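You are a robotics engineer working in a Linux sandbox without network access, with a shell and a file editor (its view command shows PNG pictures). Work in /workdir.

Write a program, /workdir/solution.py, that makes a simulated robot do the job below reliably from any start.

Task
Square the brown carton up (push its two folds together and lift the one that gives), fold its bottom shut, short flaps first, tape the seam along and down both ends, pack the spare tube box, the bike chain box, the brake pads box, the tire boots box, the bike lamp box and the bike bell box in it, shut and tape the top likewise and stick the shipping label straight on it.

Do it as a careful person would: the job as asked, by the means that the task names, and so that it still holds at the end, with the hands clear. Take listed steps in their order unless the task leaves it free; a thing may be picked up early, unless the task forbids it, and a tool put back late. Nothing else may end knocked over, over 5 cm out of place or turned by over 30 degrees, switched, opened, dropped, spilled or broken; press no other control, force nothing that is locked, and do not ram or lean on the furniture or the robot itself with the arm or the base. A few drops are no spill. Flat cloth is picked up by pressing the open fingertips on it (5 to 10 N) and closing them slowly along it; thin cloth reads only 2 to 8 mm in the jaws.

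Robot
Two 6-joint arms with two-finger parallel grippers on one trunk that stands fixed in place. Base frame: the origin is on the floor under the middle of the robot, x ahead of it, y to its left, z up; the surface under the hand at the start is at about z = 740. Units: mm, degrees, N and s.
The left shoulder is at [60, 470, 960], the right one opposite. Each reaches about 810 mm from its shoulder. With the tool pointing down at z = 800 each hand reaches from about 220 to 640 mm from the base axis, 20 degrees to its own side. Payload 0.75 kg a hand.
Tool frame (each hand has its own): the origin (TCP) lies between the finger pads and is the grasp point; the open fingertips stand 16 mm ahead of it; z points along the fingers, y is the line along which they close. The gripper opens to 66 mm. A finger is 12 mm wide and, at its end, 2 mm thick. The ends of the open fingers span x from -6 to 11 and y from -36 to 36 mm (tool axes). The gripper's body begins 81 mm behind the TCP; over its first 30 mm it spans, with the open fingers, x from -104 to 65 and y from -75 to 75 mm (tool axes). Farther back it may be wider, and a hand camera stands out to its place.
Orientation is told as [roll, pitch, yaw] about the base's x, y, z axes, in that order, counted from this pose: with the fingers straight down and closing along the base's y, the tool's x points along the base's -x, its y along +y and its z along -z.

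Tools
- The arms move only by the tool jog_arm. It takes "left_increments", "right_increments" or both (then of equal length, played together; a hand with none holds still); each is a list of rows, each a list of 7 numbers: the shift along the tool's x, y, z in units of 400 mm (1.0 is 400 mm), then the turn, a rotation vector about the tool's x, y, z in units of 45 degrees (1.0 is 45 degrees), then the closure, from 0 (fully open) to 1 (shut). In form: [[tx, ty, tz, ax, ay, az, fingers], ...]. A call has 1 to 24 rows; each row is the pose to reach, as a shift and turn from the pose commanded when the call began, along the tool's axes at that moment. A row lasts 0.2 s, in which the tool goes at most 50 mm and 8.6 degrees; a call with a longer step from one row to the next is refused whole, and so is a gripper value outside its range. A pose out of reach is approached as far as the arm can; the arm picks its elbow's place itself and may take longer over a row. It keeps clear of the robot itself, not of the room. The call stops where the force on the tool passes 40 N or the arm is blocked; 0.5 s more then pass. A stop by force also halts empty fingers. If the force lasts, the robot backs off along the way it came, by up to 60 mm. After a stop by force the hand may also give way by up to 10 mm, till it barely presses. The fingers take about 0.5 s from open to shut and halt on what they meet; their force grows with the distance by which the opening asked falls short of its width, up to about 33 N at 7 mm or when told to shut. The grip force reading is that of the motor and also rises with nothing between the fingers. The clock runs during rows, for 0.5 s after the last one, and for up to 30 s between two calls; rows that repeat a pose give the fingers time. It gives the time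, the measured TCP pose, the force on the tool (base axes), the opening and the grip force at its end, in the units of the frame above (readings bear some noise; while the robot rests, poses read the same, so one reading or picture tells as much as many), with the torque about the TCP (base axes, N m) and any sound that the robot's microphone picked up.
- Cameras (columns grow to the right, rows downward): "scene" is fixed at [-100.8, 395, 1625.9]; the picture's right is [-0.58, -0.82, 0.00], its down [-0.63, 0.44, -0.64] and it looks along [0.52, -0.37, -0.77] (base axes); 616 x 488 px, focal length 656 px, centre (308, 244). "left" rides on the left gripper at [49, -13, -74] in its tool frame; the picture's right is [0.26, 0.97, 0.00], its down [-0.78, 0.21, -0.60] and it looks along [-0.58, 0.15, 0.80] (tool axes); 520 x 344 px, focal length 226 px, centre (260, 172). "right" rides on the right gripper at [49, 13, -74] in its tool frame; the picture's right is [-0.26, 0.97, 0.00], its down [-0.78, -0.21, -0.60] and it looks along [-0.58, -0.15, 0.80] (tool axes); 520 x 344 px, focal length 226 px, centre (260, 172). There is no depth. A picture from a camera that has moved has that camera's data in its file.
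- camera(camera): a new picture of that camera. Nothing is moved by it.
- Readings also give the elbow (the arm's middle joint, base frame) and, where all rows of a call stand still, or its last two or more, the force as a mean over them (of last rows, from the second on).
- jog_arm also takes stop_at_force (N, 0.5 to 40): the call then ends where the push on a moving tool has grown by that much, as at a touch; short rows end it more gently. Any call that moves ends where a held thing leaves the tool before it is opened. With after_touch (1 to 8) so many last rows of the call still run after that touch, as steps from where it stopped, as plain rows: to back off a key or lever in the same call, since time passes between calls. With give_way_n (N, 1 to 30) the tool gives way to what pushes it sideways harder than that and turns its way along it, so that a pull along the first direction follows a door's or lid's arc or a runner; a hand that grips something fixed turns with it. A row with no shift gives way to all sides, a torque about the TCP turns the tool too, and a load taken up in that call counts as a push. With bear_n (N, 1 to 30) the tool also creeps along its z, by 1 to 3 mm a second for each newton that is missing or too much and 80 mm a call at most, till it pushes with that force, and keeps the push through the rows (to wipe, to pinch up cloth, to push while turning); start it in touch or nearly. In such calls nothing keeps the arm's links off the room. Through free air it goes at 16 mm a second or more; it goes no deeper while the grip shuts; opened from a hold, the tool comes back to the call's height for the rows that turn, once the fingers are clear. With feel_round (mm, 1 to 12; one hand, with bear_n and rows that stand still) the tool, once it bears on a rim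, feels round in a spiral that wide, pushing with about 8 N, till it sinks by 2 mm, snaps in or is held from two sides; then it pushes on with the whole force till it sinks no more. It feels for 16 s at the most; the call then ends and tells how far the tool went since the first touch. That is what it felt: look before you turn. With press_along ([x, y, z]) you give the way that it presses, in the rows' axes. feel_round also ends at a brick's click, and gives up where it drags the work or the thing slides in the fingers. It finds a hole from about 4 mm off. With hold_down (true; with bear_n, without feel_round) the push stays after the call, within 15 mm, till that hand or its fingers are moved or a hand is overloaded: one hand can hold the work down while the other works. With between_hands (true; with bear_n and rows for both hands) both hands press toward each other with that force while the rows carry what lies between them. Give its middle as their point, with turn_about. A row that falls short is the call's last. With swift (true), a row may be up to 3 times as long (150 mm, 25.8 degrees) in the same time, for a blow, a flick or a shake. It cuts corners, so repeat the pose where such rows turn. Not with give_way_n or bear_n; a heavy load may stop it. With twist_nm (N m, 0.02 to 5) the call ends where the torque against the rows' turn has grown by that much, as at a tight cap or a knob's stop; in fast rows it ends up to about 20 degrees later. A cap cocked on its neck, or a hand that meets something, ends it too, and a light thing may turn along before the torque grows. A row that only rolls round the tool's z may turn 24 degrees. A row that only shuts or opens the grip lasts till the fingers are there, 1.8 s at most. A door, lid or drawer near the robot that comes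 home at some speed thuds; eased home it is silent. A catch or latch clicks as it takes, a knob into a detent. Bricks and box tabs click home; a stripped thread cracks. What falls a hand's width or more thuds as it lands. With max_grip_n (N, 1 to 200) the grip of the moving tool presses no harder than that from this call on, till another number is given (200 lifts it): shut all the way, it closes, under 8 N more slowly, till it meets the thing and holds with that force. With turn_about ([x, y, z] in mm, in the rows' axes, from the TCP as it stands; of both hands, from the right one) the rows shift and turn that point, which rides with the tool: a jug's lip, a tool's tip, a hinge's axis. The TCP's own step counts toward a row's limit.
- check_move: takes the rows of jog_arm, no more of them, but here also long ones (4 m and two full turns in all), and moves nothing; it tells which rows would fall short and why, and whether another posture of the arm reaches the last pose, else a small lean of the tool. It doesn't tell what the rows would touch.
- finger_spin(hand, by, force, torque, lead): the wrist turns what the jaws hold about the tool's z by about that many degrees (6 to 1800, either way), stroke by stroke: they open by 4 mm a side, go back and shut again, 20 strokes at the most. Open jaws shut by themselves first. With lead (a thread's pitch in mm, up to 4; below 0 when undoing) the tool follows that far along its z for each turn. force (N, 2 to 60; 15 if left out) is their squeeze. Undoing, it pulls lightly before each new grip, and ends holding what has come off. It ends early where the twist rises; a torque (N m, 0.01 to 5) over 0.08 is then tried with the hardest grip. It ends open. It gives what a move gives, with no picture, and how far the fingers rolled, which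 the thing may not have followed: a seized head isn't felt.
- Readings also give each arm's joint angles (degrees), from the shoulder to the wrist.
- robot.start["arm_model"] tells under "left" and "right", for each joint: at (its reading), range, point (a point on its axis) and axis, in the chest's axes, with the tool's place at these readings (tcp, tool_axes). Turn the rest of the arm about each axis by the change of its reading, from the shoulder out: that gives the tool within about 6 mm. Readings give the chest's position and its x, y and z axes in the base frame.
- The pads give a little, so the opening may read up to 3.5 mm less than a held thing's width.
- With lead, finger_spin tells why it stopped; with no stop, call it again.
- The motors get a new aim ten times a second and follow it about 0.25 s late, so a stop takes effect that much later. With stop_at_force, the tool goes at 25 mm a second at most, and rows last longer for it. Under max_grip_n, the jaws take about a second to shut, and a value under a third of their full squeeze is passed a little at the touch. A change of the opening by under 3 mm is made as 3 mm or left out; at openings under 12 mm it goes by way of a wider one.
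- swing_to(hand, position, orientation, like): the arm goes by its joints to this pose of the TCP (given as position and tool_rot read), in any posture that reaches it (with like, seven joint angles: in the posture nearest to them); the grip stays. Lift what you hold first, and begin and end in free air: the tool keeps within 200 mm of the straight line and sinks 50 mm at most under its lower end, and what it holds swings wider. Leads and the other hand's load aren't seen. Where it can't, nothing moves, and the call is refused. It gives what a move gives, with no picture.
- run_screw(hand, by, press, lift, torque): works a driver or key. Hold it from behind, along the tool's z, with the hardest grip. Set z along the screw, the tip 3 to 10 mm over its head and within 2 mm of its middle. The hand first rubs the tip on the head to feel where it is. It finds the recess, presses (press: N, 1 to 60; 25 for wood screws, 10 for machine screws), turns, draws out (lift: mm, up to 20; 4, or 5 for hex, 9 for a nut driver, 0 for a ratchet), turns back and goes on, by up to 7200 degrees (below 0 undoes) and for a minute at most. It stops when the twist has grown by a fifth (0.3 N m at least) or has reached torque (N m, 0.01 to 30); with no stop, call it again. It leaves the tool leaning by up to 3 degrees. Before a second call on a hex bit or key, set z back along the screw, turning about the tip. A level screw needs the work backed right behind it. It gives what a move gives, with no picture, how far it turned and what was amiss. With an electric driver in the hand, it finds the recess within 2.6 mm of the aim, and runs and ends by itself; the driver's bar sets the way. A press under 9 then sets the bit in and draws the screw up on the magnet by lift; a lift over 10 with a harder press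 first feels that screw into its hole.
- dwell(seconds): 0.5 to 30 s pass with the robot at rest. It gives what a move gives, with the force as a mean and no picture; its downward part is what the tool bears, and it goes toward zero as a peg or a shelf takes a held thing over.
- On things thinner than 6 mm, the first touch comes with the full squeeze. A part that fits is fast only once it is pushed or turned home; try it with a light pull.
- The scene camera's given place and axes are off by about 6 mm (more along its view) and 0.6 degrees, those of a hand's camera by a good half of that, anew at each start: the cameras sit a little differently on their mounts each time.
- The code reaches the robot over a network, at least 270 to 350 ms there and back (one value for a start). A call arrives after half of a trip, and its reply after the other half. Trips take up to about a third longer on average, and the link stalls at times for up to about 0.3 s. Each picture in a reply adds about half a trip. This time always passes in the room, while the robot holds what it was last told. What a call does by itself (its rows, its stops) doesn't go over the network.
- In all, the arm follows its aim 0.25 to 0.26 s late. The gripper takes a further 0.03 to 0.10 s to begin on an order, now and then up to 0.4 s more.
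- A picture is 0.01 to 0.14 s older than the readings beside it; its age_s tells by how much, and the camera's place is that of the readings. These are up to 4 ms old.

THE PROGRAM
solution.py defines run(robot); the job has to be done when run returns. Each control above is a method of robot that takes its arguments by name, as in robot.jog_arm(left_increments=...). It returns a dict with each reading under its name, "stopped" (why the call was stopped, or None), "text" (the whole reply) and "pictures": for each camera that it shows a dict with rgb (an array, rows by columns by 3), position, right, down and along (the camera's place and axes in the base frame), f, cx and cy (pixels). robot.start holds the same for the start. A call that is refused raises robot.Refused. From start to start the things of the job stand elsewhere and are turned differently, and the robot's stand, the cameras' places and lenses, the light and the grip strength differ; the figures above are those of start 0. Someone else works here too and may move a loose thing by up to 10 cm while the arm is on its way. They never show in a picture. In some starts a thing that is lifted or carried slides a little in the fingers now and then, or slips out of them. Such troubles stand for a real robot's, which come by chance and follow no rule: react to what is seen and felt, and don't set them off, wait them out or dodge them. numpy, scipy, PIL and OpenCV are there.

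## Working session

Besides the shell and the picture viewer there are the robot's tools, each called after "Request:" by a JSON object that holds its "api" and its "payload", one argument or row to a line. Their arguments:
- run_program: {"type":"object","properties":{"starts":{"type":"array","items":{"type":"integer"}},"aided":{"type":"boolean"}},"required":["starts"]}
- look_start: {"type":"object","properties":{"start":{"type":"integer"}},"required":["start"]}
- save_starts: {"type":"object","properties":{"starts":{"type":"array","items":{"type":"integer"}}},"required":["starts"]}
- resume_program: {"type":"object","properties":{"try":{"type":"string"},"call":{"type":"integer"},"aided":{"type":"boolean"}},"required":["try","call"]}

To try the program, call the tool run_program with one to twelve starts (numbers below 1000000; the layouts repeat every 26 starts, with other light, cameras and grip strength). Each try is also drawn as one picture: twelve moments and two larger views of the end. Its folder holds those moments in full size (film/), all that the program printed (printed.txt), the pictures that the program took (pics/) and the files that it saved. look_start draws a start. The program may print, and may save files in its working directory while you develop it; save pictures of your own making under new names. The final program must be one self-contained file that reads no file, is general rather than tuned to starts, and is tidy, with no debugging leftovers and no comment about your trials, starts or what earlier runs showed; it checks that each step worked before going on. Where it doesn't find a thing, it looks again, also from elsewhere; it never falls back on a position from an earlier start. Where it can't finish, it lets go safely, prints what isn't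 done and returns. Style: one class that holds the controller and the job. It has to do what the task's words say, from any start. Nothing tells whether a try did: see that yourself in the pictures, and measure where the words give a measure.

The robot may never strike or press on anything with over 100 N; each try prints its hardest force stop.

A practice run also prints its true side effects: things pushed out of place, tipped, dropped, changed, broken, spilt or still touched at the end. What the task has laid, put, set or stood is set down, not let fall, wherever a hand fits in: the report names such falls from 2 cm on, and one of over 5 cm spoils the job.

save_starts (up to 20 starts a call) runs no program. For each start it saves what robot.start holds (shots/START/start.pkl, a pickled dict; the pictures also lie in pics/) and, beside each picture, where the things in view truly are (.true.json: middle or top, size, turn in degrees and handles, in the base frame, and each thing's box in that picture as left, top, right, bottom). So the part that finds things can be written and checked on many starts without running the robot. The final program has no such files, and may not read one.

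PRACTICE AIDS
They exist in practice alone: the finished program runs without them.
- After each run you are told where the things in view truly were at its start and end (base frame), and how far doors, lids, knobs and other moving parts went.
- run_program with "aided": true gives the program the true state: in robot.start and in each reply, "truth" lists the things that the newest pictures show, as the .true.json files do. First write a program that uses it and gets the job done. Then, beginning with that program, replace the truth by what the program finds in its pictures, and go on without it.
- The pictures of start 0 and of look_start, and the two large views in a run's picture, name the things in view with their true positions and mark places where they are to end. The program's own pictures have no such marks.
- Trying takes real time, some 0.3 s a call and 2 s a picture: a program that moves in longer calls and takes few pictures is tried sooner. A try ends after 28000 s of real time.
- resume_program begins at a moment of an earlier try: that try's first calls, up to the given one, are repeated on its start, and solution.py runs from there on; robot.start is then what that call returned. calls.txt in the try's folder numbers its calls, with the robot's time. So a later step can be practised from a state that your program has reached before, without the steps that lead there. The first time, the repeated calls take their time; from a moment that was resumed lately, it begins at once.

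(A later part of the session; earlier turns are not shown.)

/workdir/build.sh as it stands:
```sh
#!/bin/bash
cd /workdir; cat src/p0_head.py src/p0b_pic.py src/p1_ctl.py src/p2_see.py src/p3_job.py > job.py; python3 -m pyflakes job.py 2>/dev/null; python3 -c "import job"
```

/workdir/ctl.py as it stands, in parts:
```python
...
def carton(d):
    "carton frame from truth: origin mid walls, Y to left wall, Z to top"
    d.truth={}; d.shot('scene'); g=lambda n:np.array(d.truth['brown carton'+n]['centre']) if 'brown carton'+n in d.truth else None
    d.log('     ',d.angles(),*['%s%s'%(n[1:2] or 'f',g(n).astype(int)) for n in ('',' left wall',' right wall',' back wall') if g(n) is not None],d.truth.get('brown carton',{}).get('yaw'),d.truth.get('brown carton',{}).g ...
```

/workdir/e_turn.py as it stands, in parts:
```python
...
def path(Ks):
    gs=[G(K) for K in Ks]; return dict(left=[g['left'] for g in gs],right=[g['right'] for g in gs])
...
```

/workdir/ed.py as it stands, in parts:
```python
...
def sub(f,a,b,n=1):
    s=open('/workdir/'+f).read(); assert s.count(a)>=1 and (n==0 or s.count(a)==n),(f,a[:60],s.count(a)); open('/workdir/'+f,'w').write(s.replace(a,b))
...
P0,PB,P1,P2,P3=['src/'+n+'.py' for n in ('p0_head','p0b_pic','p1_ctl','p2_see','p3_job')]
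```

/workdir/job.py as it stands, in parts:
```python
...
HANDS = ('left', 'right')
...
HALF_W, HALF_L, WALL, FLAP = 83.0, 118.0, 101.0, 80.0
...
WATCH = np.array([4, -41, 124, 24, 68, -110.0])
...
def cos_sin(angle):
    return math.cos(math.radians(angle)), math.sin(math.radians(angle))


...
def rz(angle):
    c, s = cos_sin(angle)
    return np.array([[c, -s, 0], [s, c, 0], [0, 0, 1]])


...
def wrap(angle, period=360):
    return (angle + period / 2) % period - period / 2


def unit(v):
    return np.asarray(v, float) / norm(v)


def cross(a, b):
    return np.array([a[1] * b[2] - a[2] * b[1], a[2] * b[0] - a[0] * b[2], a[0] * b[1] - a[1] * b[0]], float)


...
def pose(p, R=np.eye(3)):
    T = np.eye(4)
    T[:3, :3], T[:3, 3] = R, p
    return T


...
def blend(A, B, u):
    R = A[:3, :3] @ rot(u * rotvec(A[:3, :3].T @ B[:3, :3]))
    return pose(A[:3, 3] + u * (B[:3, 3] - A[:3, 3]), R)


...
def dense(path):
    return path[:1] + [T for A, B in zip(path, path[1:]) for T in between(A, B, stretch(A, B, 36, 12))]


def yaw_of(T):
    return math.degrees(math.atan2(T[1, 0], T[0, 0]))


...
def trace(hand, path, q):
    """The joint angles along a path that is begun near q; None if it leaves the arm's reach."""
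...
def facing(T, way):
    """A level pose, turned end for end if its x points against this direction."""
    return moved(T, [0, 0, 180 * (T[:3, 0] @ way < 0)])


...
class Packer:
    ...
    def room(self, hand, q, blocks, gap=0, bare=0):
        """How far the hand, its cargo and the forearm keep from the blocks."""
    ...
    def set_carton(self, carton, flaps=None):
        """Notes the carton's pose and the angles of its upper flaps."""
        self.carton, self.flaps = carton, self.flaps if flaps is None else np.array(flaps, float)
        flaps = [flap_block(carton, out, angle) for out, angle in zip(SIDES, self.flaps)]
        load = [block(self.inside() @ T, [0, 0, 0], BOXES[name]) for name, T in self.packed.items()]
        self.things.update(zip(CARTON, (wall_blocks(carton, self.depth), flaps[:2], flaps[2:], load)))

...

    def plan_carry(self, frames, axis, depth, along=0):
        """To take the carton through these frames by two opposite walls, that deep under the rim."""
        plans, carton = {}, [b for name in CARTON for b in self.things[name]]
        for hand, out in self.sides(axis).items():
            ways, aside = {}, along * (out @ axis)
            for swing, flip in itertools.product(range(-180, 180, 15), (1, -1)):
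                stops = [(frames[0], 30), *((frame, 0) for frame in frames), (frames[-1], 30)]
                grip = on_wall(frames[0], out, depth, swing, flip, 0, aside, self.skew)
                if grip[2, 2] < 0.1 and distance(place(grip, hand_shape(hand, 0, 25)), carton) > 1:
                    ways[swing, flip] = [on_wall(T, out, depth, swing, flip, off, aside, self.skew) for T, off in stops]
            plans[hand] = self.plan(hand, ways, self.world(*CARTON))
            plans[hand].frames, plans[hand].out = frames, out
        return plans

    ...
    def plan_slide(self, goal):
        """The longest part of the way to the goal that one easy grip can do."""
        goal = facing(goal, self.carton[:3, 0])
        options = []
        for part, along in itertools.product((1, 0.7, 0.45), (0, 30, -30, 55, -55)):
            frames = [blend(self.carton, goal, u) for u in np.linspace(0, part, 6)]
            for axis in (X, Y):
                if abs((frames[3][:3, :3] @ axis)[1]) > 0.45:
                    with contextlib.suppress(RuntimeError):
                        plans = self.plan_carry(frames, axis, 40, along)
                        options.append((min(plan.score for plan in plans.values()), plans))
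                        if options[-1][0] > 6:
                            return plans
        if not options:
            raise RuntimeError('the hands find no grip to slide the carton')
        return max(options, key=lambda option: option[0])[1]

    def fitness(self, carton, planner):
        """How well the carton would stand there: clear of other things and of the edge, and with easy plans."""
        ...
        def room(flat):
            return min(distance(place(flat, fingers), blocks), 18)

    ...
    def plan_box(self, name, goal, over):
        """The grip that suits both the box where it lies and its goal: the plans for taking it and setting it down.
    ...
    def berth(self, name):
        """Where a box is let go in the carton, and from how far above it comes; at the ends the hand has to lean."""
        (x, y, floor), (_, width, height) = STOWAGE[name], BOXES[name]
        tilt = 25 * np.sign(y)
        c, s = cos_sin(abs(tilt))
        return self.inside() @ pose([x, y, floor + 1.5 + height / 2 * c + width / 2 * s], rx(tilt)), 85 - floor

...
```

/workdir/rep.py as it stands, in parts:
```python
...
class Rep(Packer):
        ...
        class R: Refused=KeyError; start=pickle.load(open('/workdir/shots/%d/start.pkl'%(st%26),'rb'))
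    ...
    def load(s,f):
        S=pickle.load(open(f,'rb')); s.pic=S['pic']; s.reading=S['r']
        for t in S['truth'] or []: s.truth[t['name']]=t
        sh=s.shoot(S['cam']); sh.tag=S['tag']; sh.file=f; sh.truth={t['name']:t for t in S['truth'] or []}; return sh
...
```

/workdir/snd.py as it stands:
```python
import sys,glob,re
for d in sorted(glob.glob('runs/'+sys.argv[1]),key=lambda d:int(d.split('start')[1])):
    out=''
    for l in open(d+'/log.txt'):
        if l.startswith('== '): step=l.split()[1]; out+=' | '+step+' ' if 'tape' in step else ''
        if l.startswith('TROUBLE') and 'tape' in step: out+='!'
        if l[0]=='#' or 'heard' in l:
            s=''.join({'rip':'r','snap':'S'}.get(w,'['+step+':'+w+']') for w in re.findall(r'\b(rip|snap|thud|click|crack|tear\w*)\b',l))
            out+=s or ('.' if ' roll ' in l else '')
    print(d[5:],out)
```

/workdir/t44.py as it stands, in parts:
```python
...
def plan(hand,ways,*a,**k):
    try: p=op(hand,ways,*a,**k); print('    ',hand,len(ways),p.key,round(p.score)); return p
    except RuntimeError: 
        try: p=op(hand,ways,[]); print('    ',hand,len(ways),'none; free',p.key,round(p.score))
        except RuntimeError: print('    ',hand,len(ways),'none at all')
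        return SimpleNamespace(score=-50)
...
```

```bash
cd /workdir && cat src/p2_see.py; cat mock2.py
```

```text
    # -------------------------------------------------------------------------------------------------- seeing

    def shoot(self, camera):
        """A new picture with its colours balanced on table and card, and with what the arms hide in it."""
        picture = self.call('camera', camera=camera)['pictures'][camera]
        shot = SimpleNamespace(camera=camera, rgb=np.float32(picture['rgb']), f=picture['f'],
                               centre=np.array([picture['cx'], picture['cy']]) - 0.5,
                               told=pose(picture['position'], axes(picture['along'], picture['right'])),
                               joints={hand: self.joints(hand) for hand in HANDS})
        logs = np.log(cv2.GaussianBlur(shot.rgb, (0, 0), 0.8) + 4)
        tints = logs[..., ::2] - logs[..., 1:2]
        self.casts[camera] = self.casts.get(camera, 0) + cast_votes(tints)
        cast = CASTS[list(np.unravel_index(self.casts[camera].argmax(), self.casts[camera].shape))]
        tints = (tints - cast) @ [1, 1j]
        shot.hue, shot.chroma = np.angle(tints, deg=True), np.where(logs.min(2) < 5.47, np.abs(tints), 0.01)
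        shot.chroma[logs.max(2) < np.where(shot.chroma < 0.13, 5.05, 3.6)] = -1
        table = painted(shot, ['table'])
        light = logs[..., 1] - np.median(np.r_[logs[table, 1], 5])
        shot.chroma[table & (light > 0.36)], shot.chroma[table & (light < -0.8)] = 0.5, -1
        shot.hidden = np.zeros(shot.hue.shape, bool)
        for hand in HANDS:
            if hand == camera:
                fingers = [place(self.read_pose(hand), finger) for finger in finger_parts(self.gap(hand))]
                shot.hidden |= covered(shot, shot.told, fingers, 2)
            else:
                arm = corners(arm_blocks(hand, shot.joints[hand] + self.arms[hand].offset))
                shot.hidden |= covered(shot, self.eye(shot), arm, 5)
        dark = np.uint8(logs.max(2) < 4.1)
        shot.hidden |= cv2.dilate(dark & cv2.dilate(np.uint8(shot.hidden), np.ones((21, 21))), np.ones((3, 3))) > 0
        return shot

    def eye(self, shot):
        """Where the camera truly was."""
        mount = self.mounts[shot.camera]
        eye = shot.told @ pose(mount[:3], rot(mount[3:]))
        if shot.camera not in HANDS:
            return eye
        hand, q = shot.camera, shot.joints[shot.camera]
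        return forward(hand, q + self.arms[hand].offset) @ inv(forward(hand, q)) @ eye

    def watch(self):
        """Shots of the middle of the table from all cameras."""
        self.park()
        return [self.shoot(camera) for camera in (*HANDS, 'scene')]

    def calibrate(self, shots):
        """Finds the errors of the joints and of the cameras' mounts from the flat carton's outline in all shots."""
        parts, before = flat_parts(), {hand: arm.offset for hand, arm in self.arms.items()}
        regions = [~painted(shot, ['table']) for shot in shots]
        charts = [~shot.hidden * (1.0 * painted(shot, ['card']) - ~region) for shot, region in zip(shots, regions)]
        flat = search(shots, [self.eye(shot) for shot in shots], charts, parts, TABLE)
        if flat is None:
            return False
        flat = flat if flat[0, 0] > 0 else moved(flat, [0, -160, 180])

        def scene(x):
            self.arms['left'].offset, self.arms['right'].offset, *mounts = np.split(x[3:], 5)
            self.mounts = dict(zip(self.mounts, mounts))
            placed = [place(moved(flat, x), part) for part in parts]
            return [(self.eye(shot), placed) for shot in shots]

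        spread = [50, 50, 20] + [1, 0.4, 0.4, 2.5, 1.5, 3.5] * 2 + [2, 2, 2, 0.3, 0.3, 0.3] * 2 + [4, 4, 8, 0.5, 0.5, 0.5]
        x, hits = fit(shots, regions, scene, spread, (30, 30, 24, 16, 10, 6, 4, 3))
        for hand, arm in self.arms.items():
            arm.q = arm.q + arm.offset - before[hand]
        self.set_flat(moved(flat, x))
        return hits.sum() > max(500, len(hits) / 2)

    def charts(self, shots, paints, mixed=False, without=()):
        """Where in each shot a thing of these colours can be, and how much each pixel speaks for or against it.

        A mixed thing has other colours as well, and is told from the table alone. The things named in `without` are
        not looked at.
        """
        others = corners([b for name in without for b in self.things.get(name, [])])
        regions, charts = [], []
        for shot in shots:
            own = painted(shot, paints)
            regions.append(~painted(shot, ['table']) if mixed else binary_closing(own, iterations=2) | own)
            charts.append(np.where(shot.hidden | covered(shot, self.eye(shot), others), 0, 1.0 * own - ~regions[-1]))
        return regions, charts

    def locate(self, shots, parts, paints, height, near=None, least=0.3, **colouring):
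        """The level pose of a thing of this shape and colour and the share of its outline that is seen; or None and 0."""
        eyes, (regions, charts) = [self.eye(shot) for shot in shots], self.charts(shots, paints, **colouring)
        best, most = (None, 0), 0
        for attempt in range(near is None, 4):
            rough = search(shots, eyes, charts, parts, height, near) if attempt else near
            if rough is None:
                break

            def scene(x):
                return [(eye, [place(moved(rough, x), part) for part in parts]) for eye in eyes]

            x, hits = fit(shots, regions, scene, [20, 20, 10], (12, 8, 5, 3, 3))
            share = hits.sum() / (len(hits) + 10)
            masks = [covered(shot, *view) & (chart > 0) for shot, view, chart in zip(shots, scene(x), charts)]
            merit = share ** 2 * (sum(mask.sum() for mask in masks) - 20)
            self.note_fit(attempt, share, x)
            if share > least and merit > most:
                best, most = (moved(rough, x), share), merit
                if share > 0.55:
                    break
            if attempt:
                charts = [chart - mask for chart, mask in zip(charts, masks)]
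        return best

    def match_card(self, shots, near, shape, spread):
        """Lays shape(x) on the card at a level pose. Gives the share of its outline that is seen, its pose, and x."""
        eyes = [self.eye(shot) for shot in shots]

        def scene(x):
            parts = [place(moved(near, x), part) for part in shape(x[3:])]
            return [(eye, parts) for eye in eyes]

        x, hits = fit(shots, self.charts(shots, CARD)[0], scene, [20, 20, 10, *spread], (14, 10, 6, 4, 3))
        self.note_fit('card', hits.sum() / (len(hits) + 20), x)
        return hits.sum() / (len(hits) + 20), moved(near, x), x[3:]

    def set_flat(self, flat, opened=0):
        """Notes the pose of the carton that is not yet square, and how far it is opened."""
        (c, s), self.flat, self.opened = cos_sin(opened), flat, opened
        self.things['flat'] = [block(flat, [0, -up * c, 6 + up * s], [262, 230, 13]) for up in range(0, 161, 40)]

    def see_flat(self, shots):
        """Notes where the carton that is not yet square lies; once it has been pushed, also how far it is open."""
        flat, most = self.locate(shots, flat_parts(), ['card'], TABLE, self.flat, mixed=True)
        opened = 0
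        for guess in (88, 68, 48, 28, 12) if self.opened else ():
            near, _ = self.locate(shots, sleeve_parts(guess), CARD, TABLE, self.flat, 0.1, without=['gun'])
            if near is not None:
                near = facing(near, X)
                share, near, x = self.match_card(shots, near, lambda x: sleeve_parts(guess + x[0]), [10])
                if share > most:
                    most, flat, opened = share, near, guess + x[0]
            if most > 0.6:
                break
        if most > 0.35:
            self.set_flat(flat if flat[0, 0] > 0 else moved(flat, [0, -160, 180]), opened * (opened > 6))
        return most > 0.35

    def match_carton(self, shots, carton):
        """The share of the erected carton's outline that is seen near this pose, its pose, its skew and its flaps."""
        level = pose([*place(carton, (self.rise() - self.depth) / 2 * Z)[:2], TABLE])
        local, flaps, (_, charts) = inv(level) @ carton, self.flaps, self.charts(shots, CARD, without=['gun'])
        level, _ = self.locate(shots, carton_parts(local, self.depth, flaps), CARD, TABLE, level, 0.1, without=['gun'])
        if level is None:
            return 0, carton, 0, flaps
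        level = facing(level, X)

        def shape(x):
            return carton_parts(local @ pose([0, 0, 0], np.array([rz(x[0]) @ X, Y, Z]).T), self.depth, flaps + x[1:])

        def cover(angles):
            parts = carton_parts(level @ local, self.depth, angles)
            return (sum(chart[covered(shot, self.eye(shot), parts, 0)].sum() for shot, chart in zip(shots, charts))
                    - 60 * math.sqrt(np.abs(angles - flaps).sum()))

        for i in (2, 3, 0, 1):
            flaps = max([flaps] + [np.where(np.arange(4) == i, angle, flaps) for angle in range(-45, 91, 15)], key=cover)
        share, level, x = self.match_card(shots, level, shape, [2, 6, 6, 6, 6])
        return share, level @ local, x[0], flaps + x[1:]

    def see_carton(self, shots):
        """Notes where the erected carton is, how far its walls are out of square and how its upper flaps stand."""
        best = self.match_carton(shots, self.carton)
        if self.doubt is not None and best[0] < 0.7:
            best = max(best, self.match_carton(shots, self.doubt), key=lambda match: match[0])
        share, carton, skew, flaps = best
        if share > 0.42:
            self.doubt, self.skew = None, skew
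            self.set_carton(carton, flaps)
        return share > 0.42

    def see_box(self, name, shots):
        others = [other for other in self.things if other in (*BOXES, *CARTON, 'flat', 'gun') and other != name]
        was = self.boxes.get(name)
        box, _ = self.locate(shots, box_parts(name), [BOX_PAINTS[name]], TABLE + BOXES[name][2] / 2, was,
                             mixed=True, without=others)
        if box is not None:
            self.set_box(name, box if was is None else facing(box, was[:3, 0]))
        return box is not None

    def box_stays(self, name):
        """Whether the box still lies under the left hand."""
        was, shot = self.boxes[name], self.shoot('left')
        if self.see_box(name, [shot]):
            return alike(was, self.boxes[name], 8, 8)
        return self.share_of(BOX_PAINTS[name], shot, box_parts(name, was)) > 0.1

    def share_of(self, paint, shot, parts):
        """How much of the place where the parts should be has this colour."""
        mask = covered(shot, self.eye(shot), parts, 0) & ~shot.hidden
        self.note_fit('shows', painted(shot, [paint])[mask].sum() / (mask.sum() + 1), [mask.sum()])
        return painted(shot, [paint])[mask].sum() / (mask.sum() + 1)

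    def see_gun(self, shots):
        gun, _ = self.locate(shots, gun_parts()[:2], ['red', 'orange'], GUN_Z, self.gun)
        if gun is not None:
            self.gun, self.things['gun'] = gun, gun_blocks(gun)
        return gun is not None

    def look_at_gun(self):
        """Notes how the gun sits in the fingers, from that hand's own camera; False unless it is seen to sit well."""
        self.feel_gun()
        shot, hand, (roll, handle, hub) = self.shoot('right'), self.where('right'), gun_parts(-75)
        eye, red, matches = self.eye(shot), painted(shot, ['red']), []
        shot.hidden[:] = False

        def held(x):
            return pose(x[:3], ry(x[3]) @ rot(x[4] * HELD[:3, 2])) @ HELD

        def scene(x):
            return [(eye, [place(hand @ held(x), part) for part in parts]) for parts in ([roll, handle], [handle], [hub])]

        for guess in np.outer((0, 7, 14, -6), [0, 0, 0, 1, 0]) + [-1.5, 0, 1, 0, 0]:
            x, hits = fit([shot] * 3, [red | painted(shot, CARD), red, red], lambda x: scene(guess + x), [4, 1, 1, 5, 1],
                          (14, 10, 6, 4, 4))
            matches.append((hits.sum() / (len(hits) + 20), guess + x))
        share, x = max(matches, key=lambda match: match[0])
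        self.note_fit('held', share, x)
        well = share > 0.25 and norm(x[:3]) < 13 and abs(x[3]) < 17
        if well:
            self.hold_gun(held(x))
        return well

    def check_gun(self):
        if not self.look_at_gun():
            raise RuntimeError('the tape gun does not sit well in the fingers')

    def feel_gun(self):
        if abs(self.gap('right') - 23) > 4:
            raise RuntimeError('the tape gun is not in the fingers')

    def look_at_label(self, hanging):
        """How the label, which should hang in that frame, truly hangs from the right hand."""
        shots = [self.shoot('left'), self.shoot('scene')]
        eyes, regions = [self.eye(shot) for shot in shots], self.charts(shots, ['white'])[0]

        def frame(x):
            return hanging @ pose(x[:3], rot(x[3] * rx(-30) @ Z))

        def scene(x):
            return [(eye, [place(frame(x), part) for part in label_parts(*x[4:])]) for eye in eyes]

        matches = []
        for guess in np.outer((0, -10, 10, -20, 20), [0, 0, 0, 1, 0, 0]):
            x, hits = fit(shots, regions, lambda x: scene(guess + x), [3, 3, 1, 5, 5, 2], (14, 10, 6, 4, 3))
            matches.append((hits.sum() / (len(hits) + 10), guess + x))
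        share, x = max(matches, key=lambda match: match[0])
        self.note_fit('label', share, x)
        return frame(x) if share > 0.3 else None

    def see_label(self, shots):
        label, _ = self.locate(shots, corners([block(np.eye(4), [0, 0, 0], [*LABEL, 0.4])]), ['white'], LABEL_Z, self.label,
                               without=['drop'] * (self.label is None))
        if label is not None:
            self.label = facing(label, X)
            self.things['feeder'] = [block(self.label, [26, 0, -38], [120, 118, 75])]
            self.things['label'] = [block(self.label, [0, 0, 0], [*LABEL, 2])]
        return label is not None

    def find(self, what, see, hand, shots):
        """Looks for a thing in the shots, and then from other places over the hand's side of the table."""
        spots = [(x, y * SIDE[hand], TABLE) for x, y in ((480, 250), (680, 450), (450, 0), (380, 450), (680, 200))]
        while not see(shots):
            if not spots:
                raise RuntimeError(f'the {what} is not to be seen')
            with contextlib.suppress(RuntimeError):
                sights = [[x, y, -1] for x in (0, 0.4, 0.8) for y in (-0.4, 0, 0.4)]
                shots = shots[-2:] + [self.face(hand, np.array(spots.pop(0)), sights, 430)]

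    def find_carton(self):
        """Looks for the carton, flat or erected, and gives its pose."""
        self.find('carton', self.see_flat if self.carton is None else self.see_carton, 'left', self.watch())
        return self.flat if self.carton is None else self.carton

    def find_gun(self):
        self.find('tape gun', self.see_gun, 'right', [self.shoot('right'), self.shoot('scene')])

    def carton_stays(self):
        """Whether the scene camera plainly shows the carton where it was."""
        shot, erected = self.shoot('scene'), self.carton is not None
        parts = (carton_parts(self.carton, self.depth, self.flaps) if erected
                 else [place(self.flat, part) for part in (sleeve_parts(self.opened) if self.opened else flat_parts())])
        x, hits = fit([shot], [painted(shot, CARD)], lambda x: [(self.eye(shot), [part + [*x, 0] for part in parts])],
                      [10, 10], (5, 3))
        self.note_fit('stays', hits.sum() / (len(hits) + 20), np.r_[x, len(hits)])
        return hits.sum() > 0.4 * (len(hits) + 20) and norm(x) < 6

    def confirm_carton(self, free_hand):
        """Makes sure that the carton still stands where it was."""
        was = self.carton
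        if not (self.carton_stays() or self.see_carton([self.shoot(free_hand), self.shoot('scene')])
                and alike(was, self.carton, 6, 3)):
            raise RuntimeError('the carton has been moved')

    def map_table(self, shots):
        """Finds the table's near edge, and takes all that hides it at the back or ends it at the right as in the way."""
        xs, ys = np.arange(180, 950, 5.0), np.arange(-750, 750, 5.0)
        grid = np.stack(np.meshgrid(xs, ys, [TABLE], indexing='ij'), axis=-1)[:, :, 0]
        bare = np.any([pick(binary_erosion(painted(shot, ['table']) & ~shot.hidden), project(shot, self.eye(shot), grid))
                       for shot in shots], axis=0)
        bare = binary_opening(bare, np.ones((3, 3)))
        self.edge, end = xs[bare.mean(1) > 0.35][0] + 3, ys[bare.mean(0) > 0.25][0]
        self.station = max(400, self.edge + 100)
        self.things['wall'] = [block(np.eye(4), [500, end - 50, 1000], [2000, 100, 2000])]
        for T, half in self.world('table', 'platform', 'wall', 'drop', 'back'):
            bare |= (np.abs(place(inv(T), grid)) < half + 25)[..., :2].all(2)
        backs = np.percentile(np.reshape([xs[line][-1] if line.sum() > 50 else xs[-1] for line in bare.T], (15, -1)), 15, 1)
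        self.things['back'] = [block(np.eye(4), [back + lean + 200, y, TABLE], [400, 100, 2 * height])
                               for back, y in zip(backs, ys.reshape(15, -1).mean(1)) for lean, height in ((0, 140), (50, 275))]
        self.things['drop'] = [block(np.eye(4), [x, 0, TABLE - 1], [1000, 3000, 1])
                               for x in (self.edge - 500, np.median(backs) + 500)]

    def survey(self):
        """Looks the table over with both hands, learns the arms' errors and finds all things."""
        self.things['back'] = [block(np.eye(4), *shape) for shape in (([600, 0, TABLE], [800, 1600, 220]),
                               ([800, 0, TABLE], [400, 1600, 560]), ([500, -650, 1000], [1000, 100, 2000]))]
        for _ in range(3):
            before, views = self.watch(), {hand: [] for hand in HANDS}
            for hand in HANDS:
                for q in SURVEY:
                    self.travel(hand, q)
                    views[hand].append(self.shoot(hand))
                self.park(hand)
            after = self.watch()
            if self.calibrate(before + views['left'] + views['right'] + after) and self.see_flat(before):
                first = self.flat
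                if self.see_flat(after) and alike(first, self.flat, 4, 1.5):
                    break
        else:
            raise RuntimeError('the flat carton is not to be seen')
        shots = views['left'] + views['right'] + after
        self.map_table(shots)
        left, right = (views[hand][-2:] + after for hand in HANDS)
        self.find('tape gun', self.see_gun, 'right', right)
        self.find('label', self.see_label, 'right', right)
        for name in BOXES:
            self.find(name, functools.partial(self.see_box, name), 'left', left)
        self.map_table(shots)

# offline planning of the whole job on surveyed layouts
import sys,pickle,time,traceback
from job import *
class M(Packer):
    def __init__(s,st):
        class R: Refused=KeyError; start=pickle.load(open('/workdir/shots/21/start.pkl','rb'))
        super().__init__(R); L=pickle.load(open(f'/workdir/lay/{st}.pkl','rb')); off=L.pop('off'); s.__dict__.update(L); s.n=0; s.notes=[]; s.station=max(400,s.edge+100)
        for h in HANDS: a=s.arms[h]; a.offset=off[h]; a.q=WATCH.copy(); a.sent=forward(h,a.q)
    def call(s,name,**k): s.n+=1; return {'stopped':None}
    def where(s,h): return s.aim(h)
    def gap(s,h): return s.w if s.arms[h].grip==1 and s.w and h==s.wh else 66*(1-s.arms[h].grip)
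    w=0
    def move_box(s,n,*a): s.w,s.wh=BOXES[n][1],'left'; super().move_box(n,*a); s.w=0
    def seal(s,*a): s.w,s.wh=22,'right'; super().seal(*a); s.w=0
    def bring_nearer(s,n): s.notes.append('NEAR'); super().bring_nearer(n)
    def hover(s,*a): r=super().hover(*a); s.notes.append('%d/%d'%(r[0].score,r[1].score)); return r
    def approach(s,*a): r=super().approach(*a); s.notes.append('%s %d/%d'%(sys._getframe(1).f_code.co_name[:2],r['left'].score,r['right'].score)); return r
    def slide_for(s,planner,*a):
        super().slide_for(planner,*a); s.notes.append('@%d,%d,%d=%d'%(*s.carton[:2,3],wrap(yaw_of(s.carton),180),s.fitness(s.carton,planner)))
    def carton_stays(s): return True
    def nothing(s,*a,**k): return True
    def heard(s,w): s.k=getattr(s,'k',20)+1; return s.k*(w=='rip')
    def look_at_label(s,h): return h
    def survey(s): s.gun_home=s.gun
    shoot=find=debug=note_fit=look_at_gun=check_box=share_of=box_stays=check_label=nothing
if __name__=='__main__':
  for st in sys.argv[1:]:
    s=M(st); t=time.time(); out=[]
    try:
        for name,step in s.steps_of_job(): s.notes.append('|'+name.split()[0][:4]); step()
    except RuntimeError as e: s.notes.append('FAIL %s in %s'%(e,[f.name for f in traceback.extract_tb(e.__traceback__)][-4:]))
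    print(st,'%ds %d calls'%(time.time()-t,s.n),*s.notes[1:],flush=True)
```

```bash
cd /workdir && nproc && cat > t45.py <<'E'
from rep import *
from multiprocessing import Pool
prev='open chain pads tube bell lamp'.split()
def one(R):
    out=[]
    for p,n in zip(prev,STOWAGE):
        if not os.path.exists(f'{R}/{p}.pkl'): continue
        s=Rep(); st=pickle.load(open(f'{R}/{p}.pkl','rb')); st.pop('calls'); s.__dict__.update(st)
        if p=='open': out.append('@%d,%d,%d'%(*s.carton[:2,3],wrap(yaw_of(s.carton),180)))
        try:
            sc,take,put=s.plan_box(n,*s.berth(n))
            d=min(s.room('left',q,s.things['long flaps']+s.things['short flaps']+s.things['walls'],66,12) for q in trace('left',dense(take.path),take.q))
            out.append('%s %.0f/%.0f%s'%(n.split()[1],take.score,put.score,' FLAP%.0f'%d if d<8 else ''))
        except RuntimeError: out.append(n.split()[1]+' X')
    return R[5:]+' '+' | '.join(out)
if __name__=='__main__':
    with Pool(4) as p:
        for l in p.imap(one,sorted(glob.glob('runs/'+sys.argv[1]))): print(l,flush=True)
E
time python3 t45.py '07[78]_*' | cut -c1-200 | head -40
```

```text
2
077_start1 @376,-3,-53 | chain 19/18 | pads 20/19 | tube 20/9 | bell 19/21 | lamp 20/20 | boots 18/21
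077_start10 @376,-2,-50 | chain 20/13 | pads 20/18 | tube 8/9 | bell 20/19 | lamp 20/21 | boots 20/20
077_start11 @401,22,-49 | chain 19/17 | pads 11/7 | tube 18/9 | bell 19/16 | lamp 20/20 | boots 20/21
077_start12 @397,0,-48 | chain 13/16 | pads 14/19 | tube 9/-1 | bell 20/20 | lamp 20/21 | boots 20/21
077_start13 @378,-3,-54 | chain 19/13 | pads 20/19 | tube 20/9 | bell 20/21 | lamp 20/21 | boots 20/21
077_start2 @373,1,-49 | chain 19/15 | pads 10/9 | tube 20/9 | bell 19/20 | lamp 20/21 | boots 20/19
077_start21 @376,-3,-49 | chain 19/17 | pads 10/9 | tube 20/9 | bell 19/21 | lamp 20/21 | boots 17/20
077_start3 @393,0,-44 | chain 10/-2 | pads 16/9 | tube 20/9 | bell 20/19 | lamp 20/20 | boots 20/21
077_start4 @392,-4,-44 | chain 16/-2 | pads 19/9 | tube 17/-2 | bell 20/20 | lamp 20/20 | boots 21/21
077_start5 @376,0,-49 | chain 20/18 | pads 11/9 | tube 16/9 | bell 20/21 | lamp 20/20 | boots 12/7 FLAP8
077_start7 @441,52,-55 | chain X | pads 20/19 | tube 8/2 | bell 16/12 | lamp 20/21 | boots 20/21
077_start9 @378,-2,-49 | chain 19/14 | pads 18/19 | tube 20/9 | bell 20/21 | lamp 20/20 | boots 19/15
078_start0 @384,-5,-38 | chain 19/17 | pads 5/9 | tube 20/9 | bell 19/20 | lamp 20/20 | boots 13/18
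078_start14 @401,20,-49 | chain 15/16 | pads 20/19 | tube 20/9 | bell 20/21 | lamp 19/21 | boots 20/21
078_start15 @377,0,-50 | chain 19/16 | pads 20/19 | tube 20/9 | bell 19/21 | lamp 20/21 | boots 20/21
078_start16 @378,0,-50 | chain 19/17 | pads 7/9 | tube 16/9 | bell 19/21 | lamp 20/20 | boots 8/19 FLAP5
078_start17 @393,-1,-45 | chain 19/12 | pads 14/9 | tube 9/7 | bell 16/21 | lamp 20/21 | boots 20/21
078_start18 @401,20,-48 | chain 17/18 | pads 11/9 | tube 20/9 | bell 20/21 | lamp 20/20 | boots 20/20
078_start19 @374,-1,-50 | chain 19/18 | pads 12/9 | tube 20/9 | bell 19/20 | lamp 20/21 | boots 20/20
078_start20 @376,-2,-50 | chain 19/17 | pads 8/9 | tube 20/9 | bell 19/21 | lamp 20/21 | boots 20/20
078_start22 @379,-4,-49 | chain 19/18 | pads 14/19 | tube 20/9 | bell 19/21 | lamp 20/21 | boots 12/17 FLAP8
078_start33 @439,51,-50 | chain 3/-2 | pads 20/19 | tube 8/2 | bell 16/12 | lamp 20/20 | boots 20/21
078_start34 @401,22,-50 | chain 19/18 | pads 6/9 | tube 20/9 | bell 20/21 | lamp 19/21 | boots 20/20
078_start6 @375,1,-53 | chain 19/14 | pads 18/9 | tube 20/9 | bell 20/21 | lamp 19/21 | boots 6/-1 FLAP4
real	0m45.992s
user	1m29.216s
sys	0m0.275s
```

```bash
cd /workdir && python3 snd.py '078_*' | cut -c1-200 | head -30; python3 t42.py '078_*' | head
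```

```text
078_start0  | tape1 ..rr...rrrrrrrrrrr....r..r.S.... | tape2 ..rr...rrrrr.rrrrrr.....rr......S.
078_start6  | tape1 ..rr...rrrrr.rrrrrr.r...r..r.S....
078_start14  | tape1 ..rr....rrrrrrrrrrr....rr.......S | tape2 ..rr...rrrrr.rrrrrr....r..r..S...
078_start15  | tape1 ..rr...rrrrr.rrrrrrr....rrr.S..... | tape2 ..rr...rrrrr.rrrrrr....rrr..S....
078_start16  | tape1 ..rr...rrrrr.rrrrrrr....r..rS..... | tape2 ..rr...rrrrr.rrrrrr.....rr.r..S...
078_start17  | tape1 ..rr...rrrrr.rrrrrrr....r..r.S.... | tape2 ..rr...rrrrr.rrrrrr.....rr.rS.....
078_start18  | tape1 ..rr...rrrrr.rrrrrr.r...r.rS...... | tape2 ..rr...rrrr.rrrrrrr....rr.rS......
078_start19  | tape1 ..rr.r.rrrr.rrrrrrr....r.r..S.... | tape2 ..rr...rrrrr.rrrrrr....r..r..S...
078_start20  | tape1 ..rr...rrrrr.rrrrrrr....r..rS..... | tape2 ..rrr...rrrrr.rrrrrr....rr.r.S....
078_start22  | tape1 ..rrr..rrrr.rrrrrr.r...r.r..S.... | tape2 ..rr...rrrrr.rrrrrr.....rr....S...
078_start33  | tape1 ..rr...rrrrr.rrrrrrr....r..rS..... | tape2 ..rrr...rrrrr.rrrrrr.....rr.r...S..
078_start34  | tape1 ..rr...rrrrr.rrrrrr.r...rrr.S..... | tape2 ..rrr...rrrrr.rrrrrr....rr.rS......Traceback (most recent call last):
  File "/workdir/t42.py", line 6, in <module>
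    for a,b in ((N('tape1')-14,N('over')),(N('tape2')-14,N('check'))):
                                           ~^^^^^^^^^
  File "/workdir/t42.py", line 5, in <lambda>
    L=open(f'/workdir/runs/{run}/log.txt').read(); N=lambda st:int(re.findall(f'SAVED {st} call (\\d+)',L)[0]); ims=[]
                                                                   ~~~~~~~~~~~~~~~~~~~~~~~~~~~~~~~~~~~~~~~^^^
IndexError: list index out of range
```

```bash
cd /workdir && cat t42.py; python3 t42.py '078_start[0-3]*' | head
```

```text
# best views of both end walls after each taping
from faces import *
rows=[]
for run in sorted([d.split('/')[-1] for d in glob.glob('/workdir/runs/'+sys.argv[1])],key=lambda d:int(d.split('start')[1])):
    L=open(f'/workdir/runs/{run}/log.txt').read(); N=lambda st:int(re.findall(f'SAVED {st} call (\\d+)',L)[0]); ims=[]
    for a,b in ((N('tape1')-14,N('over')),(N('tape2')-14,N('check'))):
        V=[(s,h) for s,h in views(run,a,b) if s.carton[2,2]>.5 and s.doubt is None or 0]
        V+=[]
        for e in (-1,1):
            def geo(s): top=s.seam(); return place(top,[0,118*e,-50]),-e*top[:3,0],e*top[:3,1]
            def q(v):
                s,h=v; O,U,Nn=geo(s); E=s.eye(h); P=O+np.array([[u,w] for u in (-25,25) for w in (-10,20,50)])@np.array([U,Z]); 
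                return unit(E[:3,3]-O)@Nn*h.f/norm(E[:3,3]-O)*(1-pick(h.hidden,project(h,E,P),True).mean())**3
            s,h=max(V,key=q); O,U,_=geo(s); im=rect(s,h,O,U,-Z,100,130,1.5)
            for d in range(0,101,10): cv2.line(im,(2,int((15+d)*1.5)),(10+10*(d%50==0),int((15+d)*1.5)),(255,255,0))
            ims.append(im)
    im=np.hstack(ims); cv2.putText(im,run,(3,190),0,.5,(255,255,0),1); rows.append(cv2.copyMakeBorder(im,0,2,0,8,0))
mont(rows,2,rows[0].shape[1])
```

View /workdir/v/a.png

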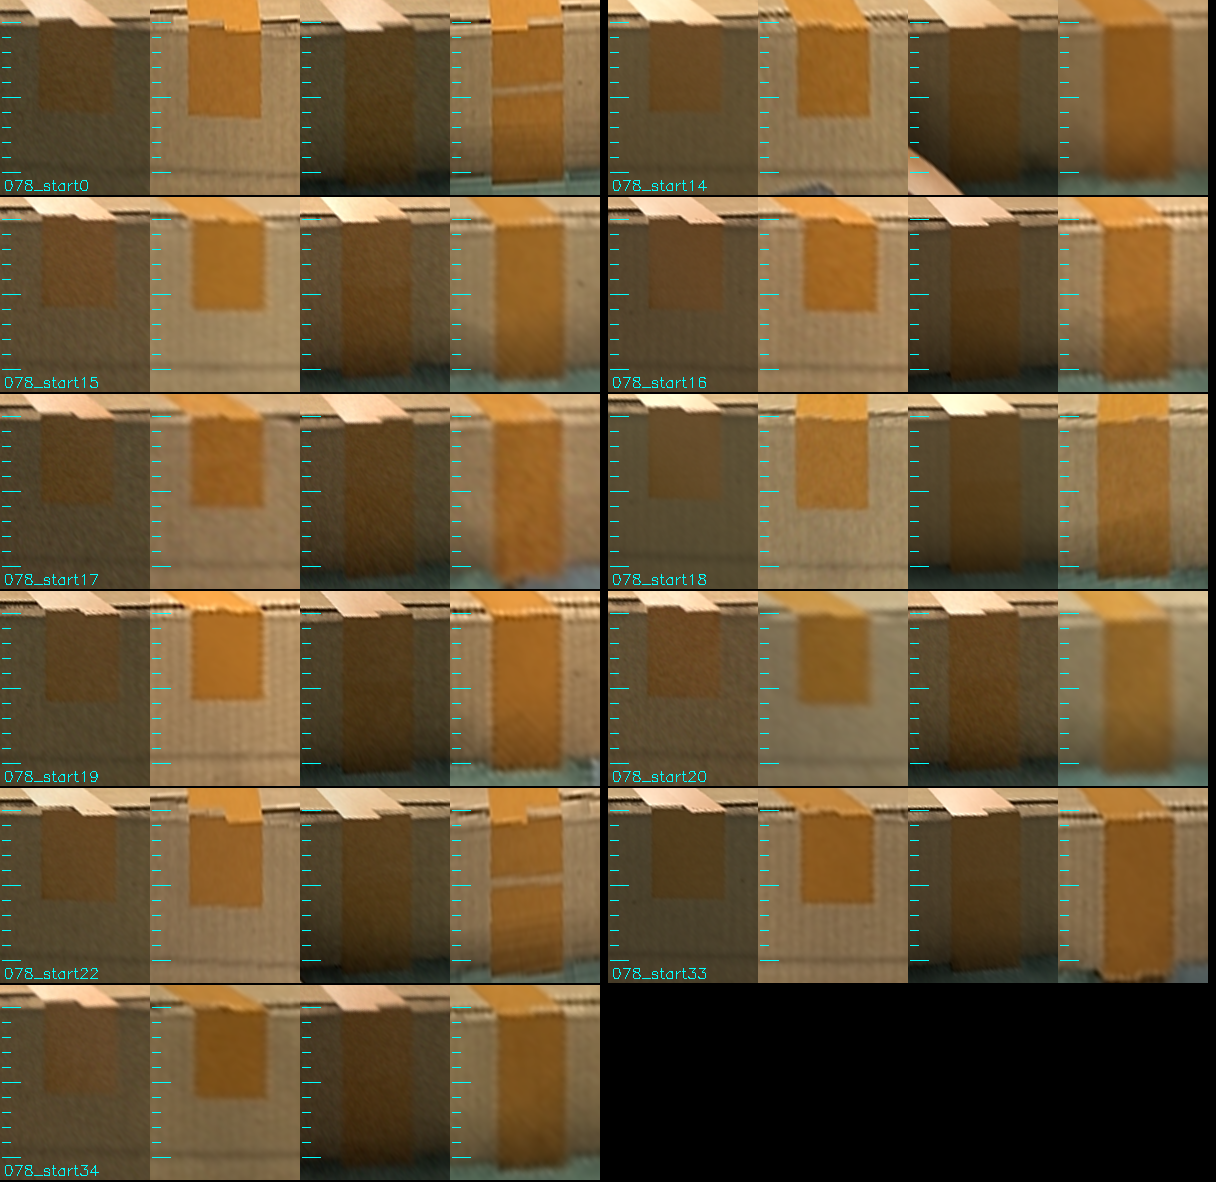

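```bash
cd /workdir && cat ed.py; cat > /tmp/e1.py <<'E'
from ed import *
sub(P3,'''    def plan_carry(self, frames, axis, depth, along=0):
        """To take the carton through these frames by two opposite walls, that deep under the rim."""''','''    def plan_carry(self, frames, axis, depth, along=0, slant=0):
        """To take the carton through these frames by two opposite walls, that deep under the rim.

        along shifts both hands the same way from the walls' middles, slant shifts them opposite ways.
        """''')
sub(P3,"ways, aside = {}, along * (out @ axis)","ways, aside = {}, along * (out @ axis) + slant")
sub(P3,"""            plans[hand].frames, plans[hand].out = frames, out
""","""            plans[hand].frames, plans[hand].out = frames, unit(out * [HALF_W, HALF_L, 0] + slant * cross(Z, out))
""")
sub(P3,'''        goal = facing(goal, self.carton[:3, 0])
        options = []
        for part, along in itertools.product((1, 0.7, 0.45), (0, 30, -30, 55, -55)):
            frames = [blend(self.carton, goal, u) for u in np.linspace(0, part, 6)]
            for axis in (X, Y):
                if abs((frames[3][:3, :3] @ axis)[1]) > 0.45:
                    with contextlib.suppress(RuntimeError):
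                        plans = self.plan_carry(frames, axis, 40, along)
                        options.append((min(plan.score for plan in plans.values()), plans))
                        if options[-1][0] > 6:
                            return plans
        if not options:
            raise RuntimeError('the hands find no grip to slide the carton')
        return max(options, key=lambda option: option[0])[1]
''','''        goal, best, most = facing(goal, self.carton[:3, 0]), None, -20
        for slant, part, along, axis in itertools.product((0, 25, -25, 50, -50), (1, 0.7, 0.45), (0, 30, -30, 55, -55), (X, Y)):
            frames = [blend(self.carton, goal, u) for u in np.linspace(0, part, 6)]
            if most < 6 - abs(slant) / 10 and abs(along) + abs(slant) < 56 and abs((frames[3][:3, :3] @ axis)[1]) > 0.45:
                with contextlib.suppress(RuntimeError):
                    plans = self.plan_carry(frames, axis, 40, along, slant)
                    score = min(plan.score for plan in plans.values())
                    best, most = (plans, score) if score > most else (best, most)
        if best is None:
            raise RuntimeError('the hands find no grip to slide the carton')
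        return best
''')
E
PYTHONPATH=. python3 /tmp/e1.py && ./build.sh && cat > t46.py <<'E'
# coverage of plan_slide from displaced poses
from rep import *
from multiprocessing import Pool
def one(a):
    R,step,G=a; out=[]; rng=np.random.default_rng(1)
    s=Rep(); st=pickle.load(open(f'runs/{R}/{step}.pkl','rb')); st.pop('calls'); s.__dict__.update(st); C=s.carton
    for h in HANDS: s.arms[h].q=WATCH.copy()
    for i in range(int(sys.argv[1])):
        d=rng.uniform(-1,1,3)*[40,70,20]*(i>0); s.set_carton(pose(C[:3,3]+[d[0],d[1],0],rz(d[2])@C[:3,:3]))
        if s.fitness(s.carton,dict)<0: continue
        goal=pose([max(400, s.edge + max(np.abs(cos_sin(G[1])) * [100, 118])),G[0],C[2,3]],rz(G[1])); t=time.time()
        try: p=s.plan_slide(goal); r='%d%s'%(min(x.score for x in p.values()),'s' if np.abs(p['left'].out).max()<.999 else '')
        except RuntimeError: r='NONE'
        out.append('%d,%d,%d:%s(%ds)'%(*s.carton[:2,3],wrap(yaw_of(s.carton),180),r,time.time()-t))
    return R+' '+' '.join(out)
if __name__=='__main__':
    with Pool(2) as p:
        for l in p.imap(one,[(R,'boots',(0,-40)) for R in ('078_start6','077_start21','077_start3','078_start33')]): print(l,flush=True)
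E
time python3 t46.py 14 | cut -c1-600
```

```text
import re
def sub(f,a,b,n=1):
    s=open('/workdir/'+f).read(); assert s.count(a)>=1 and (n==0 or s.count(a)==n),(f,a[:60],s.count(a)); open('/workdir/'+f,'w').write(s.replace(a,b))
def func(f,name,new):
    """replace a function or method by name"""
    s=open('/workdir/'+f).read(); m=re.search(r'^( *)def %s\(.*?\n(?=\n*(?:\1(?:def |@|# ---)|[^ \n]|\Z))'%name,s,re.S|re.M); assert m,name
    rest=s[m.end():]
    open('/workdir/'+f,'w').write(s[:m.start()]+(new.strip('\n')+'\n'+rest if new else rest.lstrip('\n')))
P0,PB,P1,P2,P3=['src/'+n+'.py' for n in ('p0_head','p0b_pic','p1_ctl','p2_see','p3_job')]
078_start6 390,-19,-59:1s(6s) 426,-46,-62:NONE(3s) 417,-32,-57:5s(2s) 353,15,-57:1s(8s) 377,20,-67:1s(4s) 387,-71,-63:NONE(4s) 367,-53,-49:19(0s) 373,-21,-39:19(0s) 427,11,-57:8(0s) 372,-67,-40:19(0s) 392,-73,-54:3(2s) 412,-4,-42:19(0s) 353,-15,-60:1s(6s) 355,0,-45:19(0s)
077_start21 376,-3,-49:6(0s) 412,-30,-52:9(0s) 402,-16,-47:19(0s) 338,31,-47:13(1s) 362,36,-57:1(9s) 372,-55,-53:6(1s) 352,-37,-39:19(0s) 358,-6,-30:19(0s) 413,27,-47:19(0s) 358,-51,-30:19(0s) 377,-57,-44:19(0s) 398,11,-32:19(0s) 339,0,-51:1s(10s) 341,15,-35:19(0s)
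077_start3 393,0,-44:19(0s) 429,-25,-47:15(0s) 419,-12,-42:19(0s) 389,-50,-48:19(0s) 430,31,-43:19(0s) 394,-53,-39:19(0s) 415,16,-28:19(0s)
078_start33 439,51,-50:14(0s) 475,25,-53:7(0s) 465,38,-48:6(0s) 476,82,-48:15(0s) 441,-2,-45:18(0s) 461,67,-33:19(0s)
real	0m42.638s
user	1m10.691s
sys	0m0.078s
```

```bash
cd /workdir && sed -i 's/plans = self.plan_carry(frames, axis, 40, along, slant)/plans = self.plan_carry(frames, axis, 15, along, slant)/' src/p3_job.py && ./build.sh && time python3 t46.py 14 | cut -c1-600
```

```text
078_start6 390,-19,-59:6(0s) 426,-46,-62:6s(2s) 417,-32,-57:13(0s) 353,15,-57:6(0s) 377,20,-67:6(0s) 387,-71,-63:7(0s) 367,-53,-49:8(0s) 373,-21,-39:19(0s) 427,11,-57:15(0s) 372,-67,-40:19(0s) 392,-73,-54:12(0s) 412,-4,-42:19(0s) 353,-15,-60:6(0s) 355,0,-45:9(0s)
077_start21 376,-3,-49:13(0s) 412,-30,-52:16(0s) 402,-16,-47:19(0s) 338,31,-47:6(0s) 362,36,-57:6(0s) 372,-55,-53:6(0s) 352,-37,-39:19(0s) 358,-6,-30:19(0s) 413,27,-47:19(0s) 358,-51,-30:19(0s) 377,-57,-44:19(0s) 398,11,-32:19(0s) 339,0,-51:6(0s) 341,15,-35:19(0s)
077_start3 393,0,-44:19(0s) 429,-25,-47:19(0s) 419,-12,-42:19(0s) 389,-50,-48:19(0s) 430,31,-43:19(0s) 394,-53,-39:19(0s) 415,16,-28:19(0s)
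078_start33 439,51,-50:19(0s) 475,25,-53:14(0s) 465,38,-48:13(0s) 476,82,-48:11(0s) 441,-2,-45:19(0s) 461,67,-33:19(0s)
real	0m7.458s
user	0m13.688s
sys	0m0.081s
```

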